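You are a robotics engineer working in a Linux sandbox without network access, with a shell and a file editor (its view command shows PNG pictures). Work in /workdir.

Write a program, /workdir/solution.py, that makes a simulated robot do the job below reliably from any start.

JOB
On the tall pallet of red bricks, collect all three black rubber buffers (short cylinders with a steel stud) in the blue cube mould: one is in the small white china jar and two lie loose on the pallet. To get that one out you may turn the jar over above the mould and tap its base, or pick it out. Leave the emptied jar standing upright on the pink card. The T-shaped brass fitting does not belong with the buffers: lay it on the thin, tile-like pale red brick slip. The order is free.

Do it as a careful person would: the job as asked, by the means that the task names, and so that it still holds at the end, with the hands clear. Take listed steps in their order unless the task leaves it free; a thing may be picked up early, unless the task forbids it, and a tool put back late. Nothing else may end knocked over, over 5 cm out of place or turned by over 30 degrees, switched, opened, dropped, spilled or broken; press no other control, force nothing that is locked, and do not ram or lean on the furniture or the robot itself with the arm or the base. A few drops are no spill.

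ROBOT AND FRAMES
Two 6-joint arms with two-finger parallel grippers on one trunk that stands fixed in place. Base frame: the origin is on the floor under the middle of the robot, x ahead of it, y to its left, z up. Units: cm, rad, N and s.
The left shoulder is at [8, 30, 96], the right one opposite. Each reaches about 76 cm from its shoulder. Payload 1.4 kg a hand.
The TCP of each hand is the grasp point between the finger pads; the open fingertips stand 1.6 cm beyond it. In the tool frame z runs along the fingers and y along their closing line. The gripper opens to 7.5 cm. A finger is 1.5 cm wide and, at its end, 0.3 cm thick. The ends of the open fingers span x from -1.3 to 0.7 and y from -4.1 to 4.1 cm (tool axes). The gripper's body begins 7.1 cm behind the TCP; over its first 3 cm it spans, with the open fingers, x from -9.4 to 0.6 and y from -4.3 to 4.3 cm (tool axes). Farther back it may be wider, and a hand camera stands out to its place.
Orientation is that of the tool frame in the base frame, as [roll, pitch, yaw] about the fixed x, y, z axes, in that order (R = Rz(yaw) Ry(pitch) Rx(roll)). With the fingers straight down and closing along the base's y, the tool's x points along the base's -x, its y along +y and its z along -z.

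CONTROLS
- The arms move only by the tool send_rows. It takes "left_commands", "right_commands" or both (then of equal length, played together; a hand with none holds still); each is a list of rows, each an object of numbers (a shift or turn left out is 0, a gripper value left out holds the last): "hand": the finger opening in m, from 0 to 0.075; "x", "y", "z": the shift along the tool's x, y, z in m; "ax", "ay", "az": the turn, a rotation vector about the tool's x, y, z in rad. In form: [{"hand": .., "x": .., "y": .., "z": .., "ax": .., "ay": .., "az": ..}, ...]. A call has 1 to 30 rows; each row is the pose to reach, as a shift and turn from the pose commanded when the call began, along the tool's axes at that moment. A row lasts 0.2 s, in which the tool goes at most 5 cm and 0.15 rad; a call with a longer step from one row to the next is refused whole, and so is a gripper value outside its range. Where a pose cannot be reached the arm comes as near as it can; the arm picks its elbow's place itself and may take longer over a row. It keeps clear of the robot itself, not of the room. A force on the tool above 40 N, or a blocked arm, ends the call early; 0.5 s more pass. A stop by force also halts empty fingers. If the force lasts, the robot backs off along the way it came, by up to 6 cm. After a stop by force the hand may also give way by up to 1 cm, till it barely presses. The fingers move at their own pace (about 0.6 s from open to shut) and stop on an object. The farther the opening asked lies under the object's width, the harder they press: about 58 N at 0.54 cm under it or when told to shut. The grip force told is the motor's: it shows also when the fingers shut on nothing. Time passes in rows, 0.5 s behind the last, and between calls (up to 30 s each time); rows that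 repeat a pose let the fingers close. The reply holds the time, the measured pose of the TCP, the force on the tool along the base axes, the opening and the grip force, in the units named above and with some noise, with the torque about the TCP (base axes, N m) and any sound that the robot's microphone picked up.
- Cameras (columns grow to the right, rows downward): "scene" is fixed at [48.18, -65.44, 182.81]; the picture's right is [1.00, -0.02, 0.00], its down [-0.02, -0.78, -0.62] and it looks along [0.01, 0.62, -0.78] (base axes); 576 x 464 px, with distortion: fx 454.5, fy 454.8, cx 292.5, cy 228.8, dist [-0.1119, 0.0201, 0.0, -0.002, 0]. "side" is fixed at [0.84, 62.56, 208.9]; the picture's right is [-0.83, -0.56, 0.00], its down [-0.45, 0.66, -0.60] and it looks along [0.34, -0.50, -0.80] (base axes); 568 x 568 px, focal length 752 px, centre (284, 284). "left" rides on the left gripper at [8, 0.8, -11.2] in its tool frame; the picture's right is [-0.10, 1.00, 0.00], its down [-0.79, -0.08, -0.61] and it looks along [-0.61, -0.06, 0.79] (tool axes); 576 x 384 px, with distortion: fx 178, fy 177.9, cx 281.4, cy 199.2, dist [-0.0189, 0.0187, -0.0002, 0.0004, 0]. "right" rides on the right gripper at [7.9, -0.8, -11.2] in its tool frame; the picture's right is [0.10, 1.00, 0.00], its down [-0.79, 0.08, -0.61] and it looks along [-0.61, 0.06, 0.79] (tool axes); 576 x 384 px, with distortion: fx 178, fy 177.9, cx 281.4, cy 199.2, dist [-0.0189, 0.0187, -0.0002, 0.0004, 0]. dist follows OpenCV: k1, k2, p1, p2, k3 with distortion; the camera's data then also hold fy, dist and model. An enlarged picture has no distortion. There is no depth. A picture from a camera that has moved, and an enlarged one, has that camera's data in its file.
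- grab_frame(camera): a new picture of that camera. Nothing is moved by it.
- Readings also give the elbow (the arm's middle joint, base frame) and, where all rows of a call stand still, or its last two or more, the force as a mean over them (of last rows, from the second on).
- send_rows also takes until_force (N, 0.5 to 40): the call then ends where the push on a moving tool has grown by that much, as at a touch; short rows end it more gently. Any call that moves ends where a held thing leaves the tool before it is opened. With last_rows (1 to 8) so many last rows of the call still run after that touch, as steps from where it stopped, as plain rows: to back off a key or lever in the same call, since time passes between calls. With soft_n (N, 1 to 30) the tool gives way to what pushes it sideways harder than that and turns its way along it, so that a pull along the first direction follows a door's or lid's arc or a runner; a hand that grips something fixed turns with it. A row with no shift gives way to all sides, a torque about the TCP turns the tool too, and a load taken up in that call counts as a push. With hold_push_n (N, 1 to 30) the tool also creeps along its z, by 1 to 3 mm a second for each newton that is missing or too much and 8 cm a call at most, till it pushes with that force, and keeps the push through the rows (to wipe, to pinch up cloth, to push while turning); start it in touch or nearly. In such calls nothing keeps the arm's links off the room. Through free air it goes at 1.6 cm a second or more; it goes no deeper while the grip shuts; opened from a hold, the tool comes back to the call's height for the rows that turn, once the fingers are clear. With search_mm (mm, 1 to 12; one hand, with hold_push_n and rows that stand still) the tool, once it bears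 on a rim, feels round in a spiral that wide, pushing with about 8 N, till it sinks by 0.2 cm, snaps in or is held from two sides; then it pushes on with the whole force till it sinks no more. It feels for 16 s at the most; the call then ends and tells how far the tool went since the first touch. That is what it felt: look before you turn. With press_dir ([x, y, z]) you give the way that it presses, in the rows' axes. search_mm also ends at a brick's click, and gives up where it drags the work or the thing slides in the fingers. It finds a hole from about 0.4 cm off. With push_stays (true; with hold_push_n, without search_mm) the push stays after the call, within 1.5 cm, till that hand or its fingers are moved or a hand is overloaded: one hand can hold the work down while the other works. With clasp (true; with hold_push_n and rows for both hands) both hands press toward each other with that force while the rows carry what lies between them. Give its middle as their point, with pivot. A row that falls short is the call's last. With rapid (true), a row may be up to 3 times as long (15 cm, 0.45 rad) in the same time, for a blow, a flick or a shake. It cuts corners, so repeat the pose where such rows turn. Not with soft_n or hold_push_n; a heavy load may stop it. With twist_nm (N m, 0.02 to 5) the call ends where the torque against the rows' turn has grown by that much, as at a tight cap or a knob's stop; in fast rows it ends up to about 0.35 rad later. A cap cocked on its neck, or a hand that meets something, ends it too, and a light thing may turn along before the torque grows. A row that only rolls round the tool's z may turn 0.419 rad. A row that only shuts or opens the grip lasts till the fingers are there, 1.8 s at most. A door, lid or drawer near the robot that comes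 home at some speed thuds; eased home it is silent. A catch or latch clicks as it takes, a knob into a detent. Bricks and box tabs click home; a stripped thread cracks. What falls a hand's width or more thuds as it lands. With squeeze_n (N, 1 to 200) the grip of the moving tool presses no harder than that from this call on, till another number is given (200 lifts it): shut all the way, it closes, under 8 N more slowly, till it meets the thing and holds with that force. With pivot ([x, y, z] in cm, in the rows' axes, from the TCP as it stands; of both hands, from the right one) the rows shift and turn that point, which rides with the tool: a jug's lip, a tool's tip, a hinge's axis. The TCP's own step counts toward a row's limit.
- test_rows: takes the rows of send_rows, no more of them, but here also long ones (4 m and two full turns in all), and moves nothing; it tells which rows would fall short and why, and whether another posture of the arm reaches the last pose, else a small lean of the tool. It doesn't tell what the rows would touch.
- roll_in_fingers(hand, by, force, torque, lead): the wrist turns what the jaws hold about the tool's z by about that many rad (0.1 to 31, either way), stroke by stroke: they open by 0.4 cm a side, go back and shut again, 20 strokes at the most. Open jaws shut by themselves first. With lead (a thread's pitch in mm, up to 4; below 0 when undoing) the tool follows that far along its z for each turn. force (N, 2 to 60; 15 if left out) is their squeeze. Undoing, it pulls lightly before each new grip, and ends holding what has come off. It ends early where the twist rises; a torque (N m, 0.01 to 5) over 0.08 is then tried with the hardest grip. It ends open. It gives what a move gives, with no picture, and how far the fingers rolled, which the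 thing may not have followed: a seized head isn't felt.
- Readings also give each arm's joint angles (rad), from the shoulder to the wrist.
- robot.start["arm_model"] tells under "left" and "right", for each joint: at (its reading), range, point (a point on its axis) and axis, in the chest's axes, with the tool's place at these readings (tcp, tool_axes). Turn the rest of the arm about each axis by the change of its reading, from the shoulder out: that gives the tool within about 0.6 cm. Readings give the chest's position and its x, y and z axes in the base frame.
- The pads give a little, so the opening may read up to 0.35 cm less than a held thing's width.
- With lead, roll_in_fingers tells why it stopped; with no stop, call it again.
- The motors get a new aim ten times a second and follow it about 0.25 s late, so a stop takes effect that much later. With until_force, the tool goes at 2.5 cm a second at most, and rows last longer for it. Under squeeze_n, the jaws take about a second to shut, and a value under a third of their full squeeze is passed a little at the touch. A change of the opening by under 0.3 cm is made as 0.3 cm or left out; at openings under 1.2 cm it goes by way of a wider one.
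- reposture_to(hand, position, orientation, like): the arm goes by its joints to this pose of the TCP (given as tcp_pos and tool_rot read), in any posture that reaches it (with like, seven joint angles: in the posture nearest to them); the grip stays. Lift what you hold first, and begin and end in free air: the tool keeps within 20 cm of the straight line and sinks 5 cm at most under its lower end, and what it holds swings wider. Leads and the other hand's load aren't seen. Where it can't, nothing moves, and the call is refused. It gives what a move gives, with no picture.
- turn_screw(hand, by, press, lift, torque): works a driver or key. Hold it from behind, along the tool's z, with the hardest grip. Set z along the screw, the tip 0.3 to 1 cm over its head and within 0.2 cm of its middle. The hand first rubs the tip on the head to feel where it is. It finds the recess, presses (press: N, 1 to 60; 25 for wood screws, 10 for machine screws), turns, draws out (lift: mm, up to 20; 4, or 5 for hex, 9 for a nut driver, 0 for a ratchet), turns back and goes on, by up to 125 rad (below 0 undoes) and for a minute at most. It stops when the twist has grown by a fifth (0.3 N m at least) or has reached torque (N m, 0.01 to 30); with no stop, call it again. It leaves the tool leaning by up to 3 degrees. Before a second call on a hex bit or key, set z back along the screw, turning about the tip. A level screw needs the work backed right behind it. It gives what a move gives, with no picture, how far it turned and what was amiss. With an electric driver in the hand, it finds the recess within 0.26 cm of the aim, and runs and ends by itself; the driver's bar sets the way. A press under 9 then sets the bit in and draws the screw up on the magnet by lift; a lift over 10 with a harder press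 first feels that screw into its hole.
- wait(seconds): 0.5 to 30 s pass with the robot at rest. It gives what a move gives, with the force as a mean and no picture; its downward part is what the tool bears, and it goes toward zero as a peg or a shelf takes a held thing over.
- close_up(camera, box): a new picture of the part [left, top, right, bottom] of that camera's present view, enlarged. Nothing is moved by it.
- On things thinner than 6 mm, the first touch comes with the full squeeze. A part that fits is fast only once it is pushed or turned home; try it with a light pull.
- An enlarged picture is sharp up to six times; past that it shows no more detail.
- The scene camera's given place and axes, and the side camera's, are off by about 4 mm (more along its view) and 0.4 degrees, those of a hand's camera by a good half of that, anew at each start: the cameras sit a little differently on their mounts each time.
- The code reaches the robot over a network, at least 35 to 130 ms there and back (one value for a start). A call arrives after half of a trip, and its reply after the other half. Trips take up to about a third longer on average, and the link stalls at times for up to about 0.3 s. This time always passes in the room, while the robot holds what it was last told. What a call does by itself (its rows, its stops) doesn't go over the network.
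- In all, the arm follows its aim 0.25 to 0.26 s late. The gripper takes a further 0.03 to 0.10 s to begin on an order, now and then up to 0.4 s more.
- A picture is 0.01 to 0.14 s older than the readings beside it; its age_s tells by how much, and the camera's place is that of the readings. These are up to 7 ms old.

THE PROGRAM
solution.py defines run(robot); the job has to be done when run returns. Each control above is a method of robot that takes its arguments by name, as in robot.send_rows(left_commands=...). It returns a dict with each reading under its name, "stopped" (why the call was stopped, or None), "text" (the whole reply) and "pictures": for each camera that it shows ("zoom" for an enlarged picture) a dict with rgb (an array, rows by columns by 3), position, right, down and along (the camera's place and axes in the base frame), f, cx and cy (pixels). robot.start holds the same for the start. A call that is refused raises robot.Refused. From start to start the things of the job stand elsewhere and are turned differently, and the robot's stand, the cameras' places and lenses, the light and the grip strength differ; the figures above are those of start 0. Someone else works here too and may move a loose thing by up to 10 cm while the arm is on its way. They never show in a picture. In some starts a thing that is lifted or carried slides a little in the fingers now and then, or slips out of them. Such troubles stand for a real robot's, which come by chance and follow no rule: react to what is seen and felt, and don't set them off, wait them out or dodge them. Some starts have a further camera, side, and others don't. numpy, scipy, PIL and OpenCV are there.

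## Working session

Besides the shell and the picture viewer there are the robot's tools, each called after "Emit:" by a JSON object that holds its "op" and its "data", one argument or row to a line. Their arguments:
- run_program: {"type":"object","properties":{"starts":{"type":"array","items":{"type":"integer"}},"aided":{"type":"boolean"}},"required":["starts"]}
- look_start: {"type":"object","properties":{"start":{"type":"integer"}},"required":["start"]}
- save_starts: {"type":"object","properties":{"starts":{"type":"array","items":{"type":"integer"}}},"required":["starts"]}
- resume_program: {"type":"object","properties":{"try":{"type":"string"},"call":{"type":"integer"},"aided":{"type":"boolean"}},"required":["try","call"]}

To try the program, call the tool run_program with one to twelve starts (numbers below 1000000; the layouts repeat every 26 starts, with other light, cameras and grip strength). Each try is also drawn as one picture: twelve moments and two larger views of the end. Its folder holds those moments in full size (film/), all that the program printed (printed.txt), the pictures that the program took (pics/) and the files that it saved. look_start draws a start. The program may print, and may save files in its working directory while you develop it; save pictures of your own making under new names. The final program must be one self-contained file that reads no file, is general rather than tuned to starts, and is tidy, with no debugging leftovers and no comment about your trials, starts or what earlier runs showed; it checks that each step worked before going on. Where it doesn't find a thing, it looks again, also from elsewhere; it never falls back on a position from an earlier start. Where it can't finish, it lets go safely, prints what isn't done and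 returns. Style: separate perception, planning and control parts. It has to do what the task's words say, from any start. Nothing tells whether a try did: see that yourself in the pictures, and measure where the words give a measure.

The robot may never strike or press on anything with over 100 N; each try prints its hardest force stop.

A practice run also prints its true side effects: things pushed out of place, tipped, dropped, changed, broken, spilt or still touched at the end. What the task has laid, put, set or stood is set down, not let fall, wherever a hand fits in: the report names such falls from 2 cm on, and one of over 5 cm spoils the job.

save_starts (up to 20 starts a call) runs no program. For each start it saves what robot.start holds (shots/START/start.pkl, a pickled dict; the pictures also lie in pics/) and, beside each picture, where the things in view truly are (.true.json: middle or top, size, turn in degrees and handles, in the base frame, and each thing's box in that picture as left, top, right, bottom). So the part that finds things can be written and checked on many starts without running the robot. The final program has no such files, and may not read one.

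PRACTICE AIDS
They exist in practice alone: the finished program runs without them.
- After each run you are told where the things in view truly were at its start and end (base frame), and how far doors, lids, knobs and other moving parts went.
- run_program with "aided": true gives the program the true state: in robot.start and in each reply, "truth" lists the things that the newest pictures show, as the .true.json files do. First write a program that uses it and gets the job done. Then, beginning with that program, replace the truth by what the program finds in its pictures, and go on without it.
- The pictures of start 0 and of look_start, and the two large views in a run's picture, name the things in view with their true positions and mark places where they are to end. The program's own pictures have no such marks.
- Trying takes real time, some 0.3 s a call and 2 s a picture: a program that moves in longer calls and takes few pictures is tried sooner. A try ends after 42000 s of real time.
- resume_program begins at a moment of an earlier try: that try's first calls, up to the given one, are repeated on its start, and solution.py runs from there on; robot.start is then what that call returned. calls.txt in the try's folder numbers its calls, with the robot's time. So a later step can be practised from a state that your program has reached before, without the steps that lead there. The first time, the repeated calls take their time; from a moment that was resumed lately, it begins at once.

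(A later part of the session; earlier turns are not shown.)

Emit:
{"op": "run_program", "data": {
  "starts": [200,201,202,203,204,205,206,207,208,209,210,211]
}}

```text
start 200: the program ran to its end; ended at 362 s after 142 calls; force stops 0; side effects: none; picture: runs/029_start200/film.png
truly, at the start (base frame, cm): rubber buffer middle [46.8, -19.5, 97.7], turned 96.0 degrees; empty cube mould middle [44.9, 0.2, 99.9], turned 6.0 degrees; rubber buffer middle [38.9, 18.5, 96.9], turned -115.0 degrees; rubber buffer middle [59.9, 20.8, 96.9], turned 84.0 degrees; sugar bowl middle [46.8, -19.5, 97.7], turned 96.0 degrees; index card middle [50.5, -35.1, 94.6], turned -85.0 degrees; brass tee middle [41.7, 9.5, 95.5], turned -80.0 degrees; brick slip middle [65.8, -9.0, 106.6], turned 158.0 degrees; facing brick middle [63.8, 6.4, 100.0], turned -174.0 degrees; facing brick middle [66.8, -26.5, 100.1], turned -174.0 degrees; facing brick middle [67.5, -33.0, 100.0], turned -174.0 degrees; facing brick middle [66.4, -19.9, 100.1], turned -174.0 degrees; facing brick middle [64.1, -0.2, 100.0], turned -174.0 degrees; facing brick middle [65.5, -13.3, 100.1], turned -174.0 degrees; facing brick middle [68.5, -39.6, 100.1], turned -174.0 degrees; facing brick middle [67.1, -25.9, 108.5], turned -172.0 degrees
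truly, at the end (base frame, cm): rubber buffer middle [47.2, 1.7, 97.7], turned 76.0 degrees; empty cube mould middle [44.9, 0.2, 99.9], turned 6.0 degrees; rubber buffer middle [41.7, 2.4, 97.7], turned -151.0 degrees; rubber buffer middle [44.1, -2.4, 97.7], turned 92.0 degrees; sugar bowl middle [50.1, -35.0, 98.0], turned 78.0 degrees; index card middle [50.5, -35.1, 94.6], turned -85.0 degrees; brass tee middle [64.0, -7.5, 108.5], turned 8.0 degrees; brick slip middle [65.8, -9.0, 106.6], turned 158.0 degrees; facing brick middle [67.1, -25.9, 108.5], turned -172.0 degrees; facing brick middle [66.8, -26.5, 100.1], turned -174.0 degrees; facing brick middle [67.5, -33.0, 100.0], turned -174.0 degrees; facing brick middle [68.5, -39.6, 100.1], turned -174.0 degrees; facing brick middle [66.4, -19.9, 100.1], turned -174.0 degrees; facing brick middle [68.9, -46.1, 100.1], turned -174.0 degrees; facing brick middle [65.5, -13.3, 100.1], turned -174.0 degrees
Done.

start 201: the program ran to its end; ended at 399 s after 146 calls; force stops 0; side effects: none; picture: runs/029_start201/film.png
truly, at the start (base frame, cm): rubber buffer middle [53.3, -11.8, 97.7], turned 94.0 degrees; empty cube mould middle [51.7, 3.1, 99.9], turned 94.0 degrees; rubber buffer middle [49.6, 25.0, 96.9], turned 94.0 degrees; rubber buffer middle [57.9, 23.2, 96.9], turned 94.0 degrees; sugar bowl middle [53.3, -11.8, 97.7], turned 94.0 degrees; index card middle [54.3, -24.7, 94.6], turned 94.0 degrees; brass tee middle [50.6, 16.1, 95.5], turned 94.0 degrees; brick slip middle [72.6, -1.8, 106.6], turned 156.0 degrees; facing brick middle [73.7, -25.8, 100.0], turned -176.0 degrees
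truly, at the end (base frame, cm): rubber buffer middle [54.3, 5.9, 97.7], turned 94.0 degrees; empty cube mould middle [51.9, 3.1, 99.9], turned 95.0 degrees; rubber buffer middle [54.9, 0.4, 97.7], turned 99.0 degrees; rubber buffer middle [50.4, 3.5, 97.3], turned 53.0 degrees; sugar bowl middle [54.3, -24.7, 98.0], turned 73.0 degrees; index card middle [54.3, -24.7, 94.6], turned 94.0 degrees; brass tee middle [67.5, 0.2, 108.5], turned 80.0 degrees; brick slip middle [72.6, -1.8, 106.6], turned 156.0 degrees; facing brick middle [73.4, -18.8, 108.5], turned -174.0 degrees
pick: it has been moved
transfer: the buffer is not in its place
Done.

start 202: the program ran to its end; ended at 384 s after 143 calls; force stops 0; side effects: none; picture: runs/029_start202/film.png
truly, at the start (base frame, cm): rubber buffer middle [42.4, -10.1, 97.7], turned 91.0 degrees; empty cube mould middle [41.6, 4.9, 99.9], turned 91.0 degrees; rubber buffer middle [38.3, 25.2, 96.9], turned -131.0 degrees; rubber buffer middle [47.1, 22.8, 96.9], turned 180.0 degrees; sugar bowl middle [42.4, -10.1, 97.7], turned 91.0 degrees; index card middle [41.2, -26.4, 94.6], turned 80.0 degrees; brass tee middle [42.9, 14.8, 95.5], turned 41.0 degrees; brick slip middle [62.2, -1.2, 106.6], turned 153.0 degrees; facing brick middle [61.5, 14.4, 100.0], turned -179.0 degrees; facing brick middle [61.3, 7.7, 100.0], turned -179.0 degrees; facing brick middle [62.6, -45.1, 100.1], turned -179.0 degrees; facing brick middle [62.2, -38.4, 100.1], turned -179.0 degrees; facing brick middle [62.7, -51.6, 100.1], turned -179.0 degrees; facing brick middle [62.4, -31.9, 100.1], turned -179.0 degrees; facing brick middle [62.9, -58.3, 100.1], turned -179.0 degrees; facing brick middle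 [61.8, 1.2, 100.1], turned -179.0 degrees
truly, at the end (base frame, cm): rubber buffer middle [44.1, 6.1, 97.7], turned 71.0 degrees; empty cube mould middle [41.6, 4.9, 99.9], turned 91.0 degrees; rubber buffer middle [41.1, 2.3, 97.7], turned 141.0 degrees; rubber buffer middle [40.0, 7.1, 97.7], turned 163.0 degrees; sugar bowl middle [41.3, -26.4, 98.0], turned 66.0 degrees; index card middle [41.2, -26.4, 94.6], turned 80.0 degrees; brass tee middle [61.3, -0.7, 108.5], turned 61.0 degrees; brick slip middle [62.2, -1.2, 106.6], turned 153.0 degrees; facing brick middle [62.4, -31.9, 100.1], turned -179.0 degrees; facing brick middle [62.1, -18.2, 108.5], turned -177.0 degrees; facing brick middle [62.2, -38.4, 100.1], turned -179.0 degrees; facing brick middle [62.0, -25.2, 100.0], turned -179.0 degrees; facing brick middle [62.6, -45.1, 100.1], turned -179.0 degrees; facing brick middle [61.8, -18.7, 100.1], turned -179.0 degrees; facing brick middle [61.5, 14.4, 100.0], turned -179.0 degrees; facing brick middle [62.7, -51.6, 100.1], turned -179.0 degrees
Done.

start 203: the program ran to its end; ended at 358 s after 142 calls; force stops 0; side effects: none; picture: runs/029_start203/film.png
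truly, at the start (base frame, cm): rubber buffer middle [47.3, -6.9, 97.7], turned 90.0 degrees; empty cube mould middle [46.3, 12.9, 99.9], turned -1.0 degrees; rubber buffer middle [50.5, 29.8, 96.9], turned 24.0 degrees; rubber buffer middle [66.2, 31.0, 96.9], turned -170.0 degrees; sugar bowl middle [47.3, -6.9, 97.7], turned 90.0 degrees; index card middle [46.3, -31.8, 94.6], turned -7.0 degrees; brass tee middle [43.3, 23.8, 95.5], turned 172.0 degrees; brick slip middle [67.3, 1.5, 106.6], turned 151.0 degrees; facing brick middle [66.4, -22.6, 100.0], turned 179.0 degrees; facing brick middle [66.7, -29.2, 100.1], turned 179.0 degrees; facing brick middle [66.4, -16.0, 100.1], turned 179.0 degrees; facing brick middle [66.3, -35.8, 100.1], turned 179.0 degrees; facing brick middle [67.0, 17.0, 100.0], turned 180.0 degrees; facing brick middle [66.7, -9.4, 100.1], turned 180.0 degrees; facing brick middle [66.5, -42.4, 100.1], turned 179.0 degrees; facing brick middle [66.6, 10.4, 100.0], turned 180.0 degrees
truly, at the end (base frame, cm): rubber buffer middle [49.0, 12.3, 97.7], turned 131.0 degrees; empty cube mould middle [46.3, 12.9, 99.9], turned -1.0 degrees; rubber buffer middle [48.8, 15.8, 100.5], turned 32.0 degrees; rubber buffer middle [43.8, 12.8, 97.7], turned -176.0 degrees; sugar bowl middle [46.2, -31.9, 98.0], turned 42.0 degrees; index card middle [46.3, -31.8, 94.6], turned -7.0 degrees; brass tee middle [67.4, 1.5, 108.5], turned -92.0 degrees; brick slip middle [67.3, 1.5, 106.6], turned 151.0 degrees; facing brick middle [66.3, -35.8, 100.1], turned 179.0 degrees; facing brick middle [66.7, -29.2, 100.1], turned 179.0 degrees; facing brick middle [66.5, -42.4, 100.1], turned 179.0 degrees; facing brick middle [66.4, -22.6, 100.0],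 turned 179.0 degrees; facing brick middle [66.3, -49.0, 100.1], turned 179.0 degrees; facing brick middle [66.7, -15.5, 108.5], turned -179.0 degrees; facing brick middle [67.0, 17.0, 100.0], turned 180.0 degrees; facing brick middle [66.4, -16.0, 100.1], turned 179.0 degrees
Done.

start 204: the program ran to its end; ended at 365 s after 150 calls; force stops 0; side effects: none; picture: runs/029_start204/film.png
truly, at the start (base frame, cm): rubber buffer middle [51.5, -4.5, 97.7], turned 86.0 degrees; empty cube mould middle [52.1, 10.5, 99.9], turned 86.0 degrees; rubber buffer middle [49.9, 35.7, 96.9], turned -167.0 degrees; rubber buffer middle [59.1, 34.5, 96.9], turned -91.0 degrees; sugar bowl middle [51.5, -4.5, 97.7], turned 86.0 degrees; index card middle [48.5, -18.4, 94.6], turned -88.0 degrees; brass tee middle [56.4, 22.0, 95.5], turned 129.0 degrees; brick slip middle [72.0, 2.4, 106.6], turned 148.0 degrees; facing brick middle [68.5, -34.7, 100.1], turned 176.0 degrees; facing brick middle [69.3, -28.2, 100.1], turned 175.0 degrees; facing brick middle [68.2, -41.3, 100.1], turned 175.0 degrees; facing brick middle [69.5, -21.5, 100.0], turned 176.0 degrees; facing brick middle [67.6, -47.9, 100.1], turned 176.0 degrees; facing brick middle [69.9, -15.0, 100.1], turned 175.0 degrees
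truly, at the end (base frame, cm): rubber buffer middle [54.8, 7.7, 97.7], turned 120.0 degrees; empty cube mould middle [52.1, 10.5, 99.9], turned 86.0 degrees; rubber buffer middle [55.0, 12.7, 97.7], turned -173.0 degrees; rubber buffer middle [51.0, 10.2, 97.7], turned -112.0 degrees; sugar bowl middle [48.5, -18.3, 98.0], turned 62.0 degrees; index card middle [48.5, -18.4, 94.6], turned -88.0 degrees; brass tee middle [68.0, 4.0, 108.5], turned 161.0 degrees; brick slip middle [72.0, 2.4, 106.6], turned 148.0 degrees; facing brick middle [68.5, -34.7, 100.1], turned 176.0 degrees; facing brick middle [68.2, -41.3, 100.1], turned 175.0 degrees; facing brick middle [69.3, -28.2, 100.1], turned 175.0 degrees; facing brick middle [67.6, -47.9, 100.1], turned 176.0 degrees; facing brick middle [69.5, -21.5, 100.0], turned 176.0 degrees; facing brick middle [67.3, -54.5, 100.1], turned 176.0 degrees; facing brick middle [70.3, -14.5, 108.5], turned 177.0 degrees
Done.

start 205: the program ran to its end; ended at 367 s after 147 calls; force stops 0; side effects: none; picture: runs/029_start205/film.png
truly, at the start (base frame, cm): rubber buffer middle [52.1, -14.5, 97.7], turned 89.0 degrees; empty cube mould middle [51.9, 0.5, 99.9], turned 89.0 degrees; rubber buffer middle [55.3, 25.0, 96.9], turned -111.0 degrees; rubber buffer middle [69.3, 24.6, 96.9], turned 138.0 degrees; sugar bowl middle [52.1, -14.5, 97.7], turned 89.0 degrees; index card middle [50.7, -30.3, 94.6], turned 131.0 degrees; brass tee middle [48.4, 16.4, 95.5], turned -163.0 degrees; brick slip middle [72.3, -6.4, 106.6], turned 151.0 degrees; facing brick middle [71.0, -30.5, 100.0], turned 179.0 degrees; facing brick middle [71.1, -24.0, 100.1], turned 179.0 degrees; facing brick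 middle [71.2, -37.1, 100.1], turned 179.0 degrees; facing brick middle [70.7, -43.7, 100.1], turned 179.0 degrees; facing brick middle [71.5, -17.3, 100.1], turned 179.0 degrees
truly, at the end (base frame, cm): rubber buffer middle [54.6, 2.9, 97.7], turned 107.0 degrees; empty cube mould middle [51.9, 0.5, 99.9], turned 89.0 degrees; rubber buffer middle [54.4, -1.9, 97.7], turned -121.0 degrees; rubber buffer middle [49.8, 0.8, 97.3], turned 88.0 degrees; sugar bowl middle [50.5, -30.4, 98.0], turned 52.0 degrees; index card middle [50.7, -30.3, 94.6], turned 131.0 degrees; brass tee middle [70.6, -5.8, 108.5], turned -167.0 degrees; brick slip middle [72.3, -6.4, 106.6], turned 151.0 degrees; facing brick middle [71.4, -23.4, 108.5], turned -179.0 degrees; facing brick middle [71.0, -30.5, 100.0], turned 179.0 degrees; facing brick middle [71.2, -37.1, 100.1], turned 179.0 degrees; facing brick middle [71.1, -24.0, 100.1], turned 179.0 degrees; facing brick middle [70.7, -43.7, 100.1], turned 179.0 degrees
Done.

start 206: the program ran to its end; ended at 355 s after 136 calls; force stops 0; side effects: none; picture: runs/029_start206/film.png
truly, at the start (base frame, cm): rubber buffer middle [66.3, -9.6, 97.7], turned 130.0 degrees; empty cube mould middle [56.2, 1.5, 99.9], turned 130.0 degrees; rubber buffer middle [41.6, 18.0, 96.9], turned 130.0 degrees; rubber buffer middle [49.4, 21.3, 96.9], turned 130.0 degrees; sugar bowl middle [66.3, -9.6, 97.7], turned 130.0 degrees; index card middle [74.7, -19.5, 94.6], turned 130.0 degrees; brass tee middle [47.7, 11.3, 95.5], turned 130.0 degrees; brick slip middle [76.1, 9.8, 106.6], turned -168.0 degrees; facing brick middle [65.7, 21.4, 100.0], turned -140.0 degrees; facing brick middle [69.7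, 16.1, 100.0], turned -140.0 degrees
truly, at the end (base frame, cm): rubber buffer middle [59.7, 1.2, 97.7], turned 141.0 degrees; empty cube mould middle [56.2, 1.5, 99.9], turned 130.0 degrees; rubber buffer middle [56.0, -2.5, 98.2], turned 120.0 degrees; rubber buffer middle [54.8, 3.3, 97.3], turned 53.0 degrees; sugar bowl middle [74.4, -19.2, 98.0], turned 126.0 degrees; index card middle [74.7, -19.5, 94.6], turned 130.0 degrees; brass tee middle [71.8, 7.4, 108.5], turned -152.0 degrees; brick slip middle [76.1, 9.8, 106.6], turned -168.0 degrees; facing brick middle [65.7, 21.4, 100.0], turned -140.0 degrees
Done.

start 207: the program ran to its end; ended at 347 s after 141 calls; force stops 0; side effects: none; picture: runs/029_start207/film.png
truly, at the start (base frame, cm): rubber buffer middle [51.2, -1.4, 97.7], turned 87.0 degrees; empty cube mould middle [51.4, 12.3, 99.9], turned 91.0 degrees; rubber buffer middle [54.0, 37.8, 96.9], turned 170.0 degrees; rubber buffer middle [69.6, 36.0, 96.9], turned 179.0 degrees; sugar bowl middle [51.2, -1.4, 97.7], turned 87.0 degrees; index card middle [50.6, -23.7, 94.6], turned -83.0 degrees; brass tee middle [52.3, 26.9, 95.5], turned -117.0 degrees; brick slip middle [71.6, 5.8, 106.6], turned 148.0 degrees; facing brick middle [68.6, -31.3, 100.1], turned 176.0 degrees; facing brick middle [68.5, -38.0, 100.1], turned 176.0 degrees; facing brick middle [69.3, -24.8, 100.1], turned 176.0 degrees; facing brick middle [68.0, -44.5, 100.1], turned 176.0 degrees; facing brick middle [69.4, -18.1, 100.0], turned 176.0 degrees; facing brick middle [72.1, 21.4, 100.0], turned 177.0 degrees; facing brick middle [67.7, -51.1, 100.1], turned 177.0 degrees; facing brick middle [69.8, -11.6, 100.1], turned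 176.0 degrees
truly, at the end (base frame, cm): rubber buffer middle [54.2, 10.2, 97.7], turned 123.0 degrees; empty cube mould middle [51.4, 12.3, 99.9], turned 91.0 degrees; rubber buffer middle [53.2, 14.8, 97.7], turned -174.0 degrees; rubber buffer middle [48.9, 11.7, 97.7], turned 175.0 degrees; sugar bowl middle [50.6, -23.7, 98.0], turned 47.0 degrees; index card middle [50.6, -23.7, 94.6], turned -83.0 degrees; brass tee middle [68.9, 7.6, 108.5], turned -101.0 degrees; brick slip middle [71.6, 5.8, 106.6], turned 148.0 degrees; facing brick middle [68.6, -31.3, 100.1], turned 176.0 degrees; facing brick middle [68.5, -38.0, 100.1], turned 176.0 degrees; facing brick middle [68.0, -44.5, 100.1], turned 176.0 degrees; facing brick middle [69.3, -24.8, 100.1], turned 176.0 degrees; facing brick middle [67.7, -51.1, 100.1], turned 177.0 degrees; facing brick middle [69.4, -18.1, 100.0], turned 176.0 degrees; facing brick middle [70.1, -11.1, 108.5], turned 178.0 degrees
Done.

start 208: the program ran to its end; ended at 372 s after 135 calls; force stops 0; side effects: none; picture: runs/029_start208/film.png
truly, at the start (base frame, cm): rubber buffer middle [51.8, -15.0, 97.7], turned 89.0 degrees; empty cube mould middle [50.7, -2.2, 99.9], turned -88.0 degrees; rubber buffer middle [50.0, 21.1, 96.9], turned -165.0 degrees; rubber buffer middle [58.2, 23.4, 96.9], turned -40.0 degrees; sugar bowl middle [51.8, -15.0, 97.7], turned 89.0 degrees; index card middle [51.3, -29.7, 94.6], turned 78.0 degrees; brass tee middle [49.7, 12.6, 95.5], turned 179.0 degrees; brick slip middle [72.1, -7.0, 106.6], turned 150.0 degrees; facing brick middle [70.7, -31.0, 100.0], turned 178.0 degrees; facing brick middle [70.8, -24.5, 100.1], turned 178.0 degrees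; facing brick middle [70.9, -37.7, 100.1], turned 178.0 degrees; facing brick middle [70.3, -44.2, 100.1], turned 178.0 degrees; facing brick middle [71.2, -17.9, 100.1], turned 179.0 degrees
truly, at the end (base frame, cm): rubber buffer middle [53.3, 0.2, 97.7], turned 73.0 degrees; empty cube mould middle [50.7, -2.2, 99.9], turned -89.0 degrees; rubber buffer middle [53.1, -4.8, 97.7], turned -165.0 degrees; rubber buffer middle [48.7, 0.7, 97.3], turned 71.0 degrees; sugar bowl middle [51.3, -29.6, 98.0], turned 93.0 degrees; index card middle [51.3, -29.7, 94.6], turned 78.0 degrees; brass tee middle [69.1, -6.6, 108.5], turned -159.0 degrees; brick slip middle [72.1, -7.0, 106.6], turned 150.0 degrees; facing brick middle [71.1, -24.0, 108.5], turned -180.0 degrees; facing brick middle [70.7, -31.0, 100.0], turned 178.0 degrees; facing brick middle [70.9, -37.7, 100.1], turned 178.0 degrees; facing brick middle [70.3, -44.2, 100.1], turned 178.0 degrees; facing brick middle [70.8, -24.5, 100.1], turned 178.0 degrees
Done.

start 209: the program ran to its end; ended at 341 s after 139 calls; force stops 0; side effects: none; picture: runs/029_start209/film.png
truly, at the start (base frame, cm): rubber buffer middle [52.1, -16.8, 97.7], turned 86.0 degrees; empty cube mould middle [51.9, -0.6, 99.9], turned -18.0 degrees; rubber buffer middle [59.1, 22.4, 96.9], turned -83.0 degrees; rubber buffer middle [73.0, 19.3, 96.9], turned -92.0 degrees; sugar bowl middle [52.1, -16.8, 97.7], turned 86.0 degrees; index card middle [49.9, -32.0, 94.6], turned 130.0 degrees; brass tee middle [49.9, 11.4, 95.5], turned 166.0 degrees; brick slip middle [72.7, -9.7, 106.6], turned 148.0 degrees; facing brick middle [70.3, -33.7, 100.0], turned 176.0 degrees; facing brick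 middle [70.7, -27.2, 100.1], turned 176.0 degrees; facing brick middle [70.1, -40.3, 100.1], turned 176.0 degrees; facing brick middle [71.4, -20.5, 100.1], turned 176.0 degrees; facing brick middle [69.4, -46.8, 100.1], turned 176.0 degrees
truly, at the end (base frame, cm): rubber buffer middle [55.0, 1.3, 97.7], turned 105.0 degrees; empty cube mould middle [51.9, -0.6, 99.9], turned -18.0 degrees; rubber buffer middle [53.7, -3.7, 97.7], turned -105.0 degrees; rubber buffer middle [50.7, -0.2, 97.7], turned -108.0 degrees; sugar bowl middle [49.8, -32.1, 98.0], turned 54.0 degrees; index card middle [49.9, -32.0, 94.6], turned 130.0 degrees; brass tee middle [69.5, -9.1, 108.5], turned -157.0 degrees; brick slip middle [72.7, -9.7, 106.6], turned 148.0 degrees; facing brick middle [71.0, -26.6, 108.5], turned 178.0 degrees; facing brick middle [70.3, -33.7, 100.0], turned 176.0 degrees; facing brick middle [70.1, -40.3, 100.1], turned 176.0 degrees; facing brick middle [70.7, -27.2, 100.1], turned 176.0 degrees; facing brick middle [69.4, -46.8, 100.1], turned 176.0 degrees
Done.

start 210: the program ran to its end; ended at 372 s after 136 calls; force stops 0; side effects: none; picture: runs/029_start210/film.png
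truly, at the start (base frame, cm): rubber buffer middle [51.1, -14.0, 97.7], turned 91.0 degrees; empty cube mould middle [50.3, 0.9, 99.9], turned 91.0 degrees; rubber buffer middle [49.4, 22.9, 96.9], turned 91.0 degrees; rubber buffer middle [57.6, 20.6, 96.9], turned 91.0 degrees; sugar bowl middle [51.1, -14.0, 97.7], turned 91.0 degrees; index card middle [51.3, -27.0, 94.6], turned 91.0 degrees; brass tee middle [49.9, 13.9, 95.5], turned 91.0 degrees; brick slip middle [70.9, -5.2, 106.6], turned 153.0 degrees; facing brick middle [70.6, -29.3, 100.0], turned -179.0 degrees; facing brick middle [70.4, -22.8, 100.1], turned -179.0 degrees; facing brick middle [71.0, -35.9, 100.1], turned -179.0 degrees; facing brick middle [70.8, -42.5, 100.1], turned -179.0 degrees; facing brick middle [70.6, -16.1, 100.1], turned -179.0 degrees
truly, at the end (base frame, cm): rubber buffer middle [52.5, 3.6, 97.7], turned 119.0 degrees; empty cube mould middle [50.3, 1.0, 99.9], turned 91.0 degrees; rubber buffer middle [52.9, -1.7, 97.7], turned 75.0 degrees; rubber buffer middle [48.0, 0.4, 97.3], turned 67.0 degrees; sugar bowl middle [51.0, -27.0, 98.0], turned 60.0 degrees; index card middle [51.3, -27.0, 94.6], turned 91.0 degrees; brass tee middle [66.6, -4.7, 108.5], turned 110.0 degrees; brick slip middle [70.9, -5.2, 106.6], turned 153.0 degrees; facing brick middle [70.7, -22.2, 108.5], turned -177.0 degrees; facing brick middle [70.6, -29.3, 100.0], turned -179.0 degrees; facing brick middle [71.0, -35.9, 100.1], turned -179.0 degrees; facing brick middle [70.8, -42.5, 100.1], turned -179.0 degrees; facing brick middle [70.4, -22.8, 100.1], turned -179.0 degrees
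Done.

start 211: the program ran to its end; ended at 363 s after 138 calls; force stops 0; side effects: none; picture: runs/029_start211/film.png
truly, at the start (base frame, cm): rubber buffer middle [51.0, -16.0, 97.7], turned 89.0 degrees; empty cube mould middle [50.8, -1.0, 99.9], turned 89.0 degrees; rubber buffer middle [50.6, 21.0, 96.9], turned 89.0 degrees; rubber buffer middle [58.7, 18.4, 96.9], turned 89.0 degrees; sugar bowl middle [51.0, -16.0, 97.7], turned 89.0 degrees; index card middle [50.8, -29.0, 94.6], turned 89.0 degrees; brass tee middle [50.8, 12.0, 95.5], turned 89.0 degrees; brick slip middle [71.2, -7.8, 106.6], turned 151.0 degrees; facing brick middle [70.0, -31.9, 100.0], turned 179.0 degrees; facing brick middle [70.1, -25.4, 100.1], turned 179.0 degrees; facing brick middle [70.2, -38.5, 100.1], turned 179.0 degrees; facing brick middle [70.4, -18.7, 100.1], turned 179.0 degrees; facing brick middle [69.7, -45.1, 100.1], turned 179.0 degrees; facing brick middle [70.4, -24.8, 108.5], turned -179.0 degrees; facing brick middle [70.3, -12.1, 100.1], turned 179.0 degrees
truly, at the end (base frame, cm): rubber buffer middle [53.3, 1.3, 97.7], turned 79.0 degrees; empty cube mould middle [50.7, -1.0, 99.9], turned 89.0 degrees; rubber buffer middle [53.2, -3.8, 97.7], turned 33.0 degrees; rubber buffer middle [48.1, -1.8, 97.9], turned 76.0 degrees; sugar bowl middle [50.5, -29.1, 98.0], turned 58.0 degrees; index card middle [50.8, -29.0, 94.6], turned 89.0 degrees; brass tee middle [65.8, -5.4, 108.5], turned 76.0 degrees; brick slip middle [71.2, -7.8, 106.6], turned 151.0 degrees; facing brick middle [70.4, -24.8, 108.5], turned -179.0 degrees; facing brick middle [70.0, -31.9, 100.0], turned 179.0 degrees; facing brick middle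 [70.2, -38.5, 100.1], turned 179.0 degrees; facing brick middle [70.1, -25.4, 100.1], turned 179.0 degrees; facing brick middle [69.7, -45.1, 100.1], turned 179.0 degrees; facing brick middle [70.4, -18.7, 100.1], turned 179.0 degrees; facing brick middle [69.9, -51.8, 100.1], turned 179.0 degrees
Done.
```

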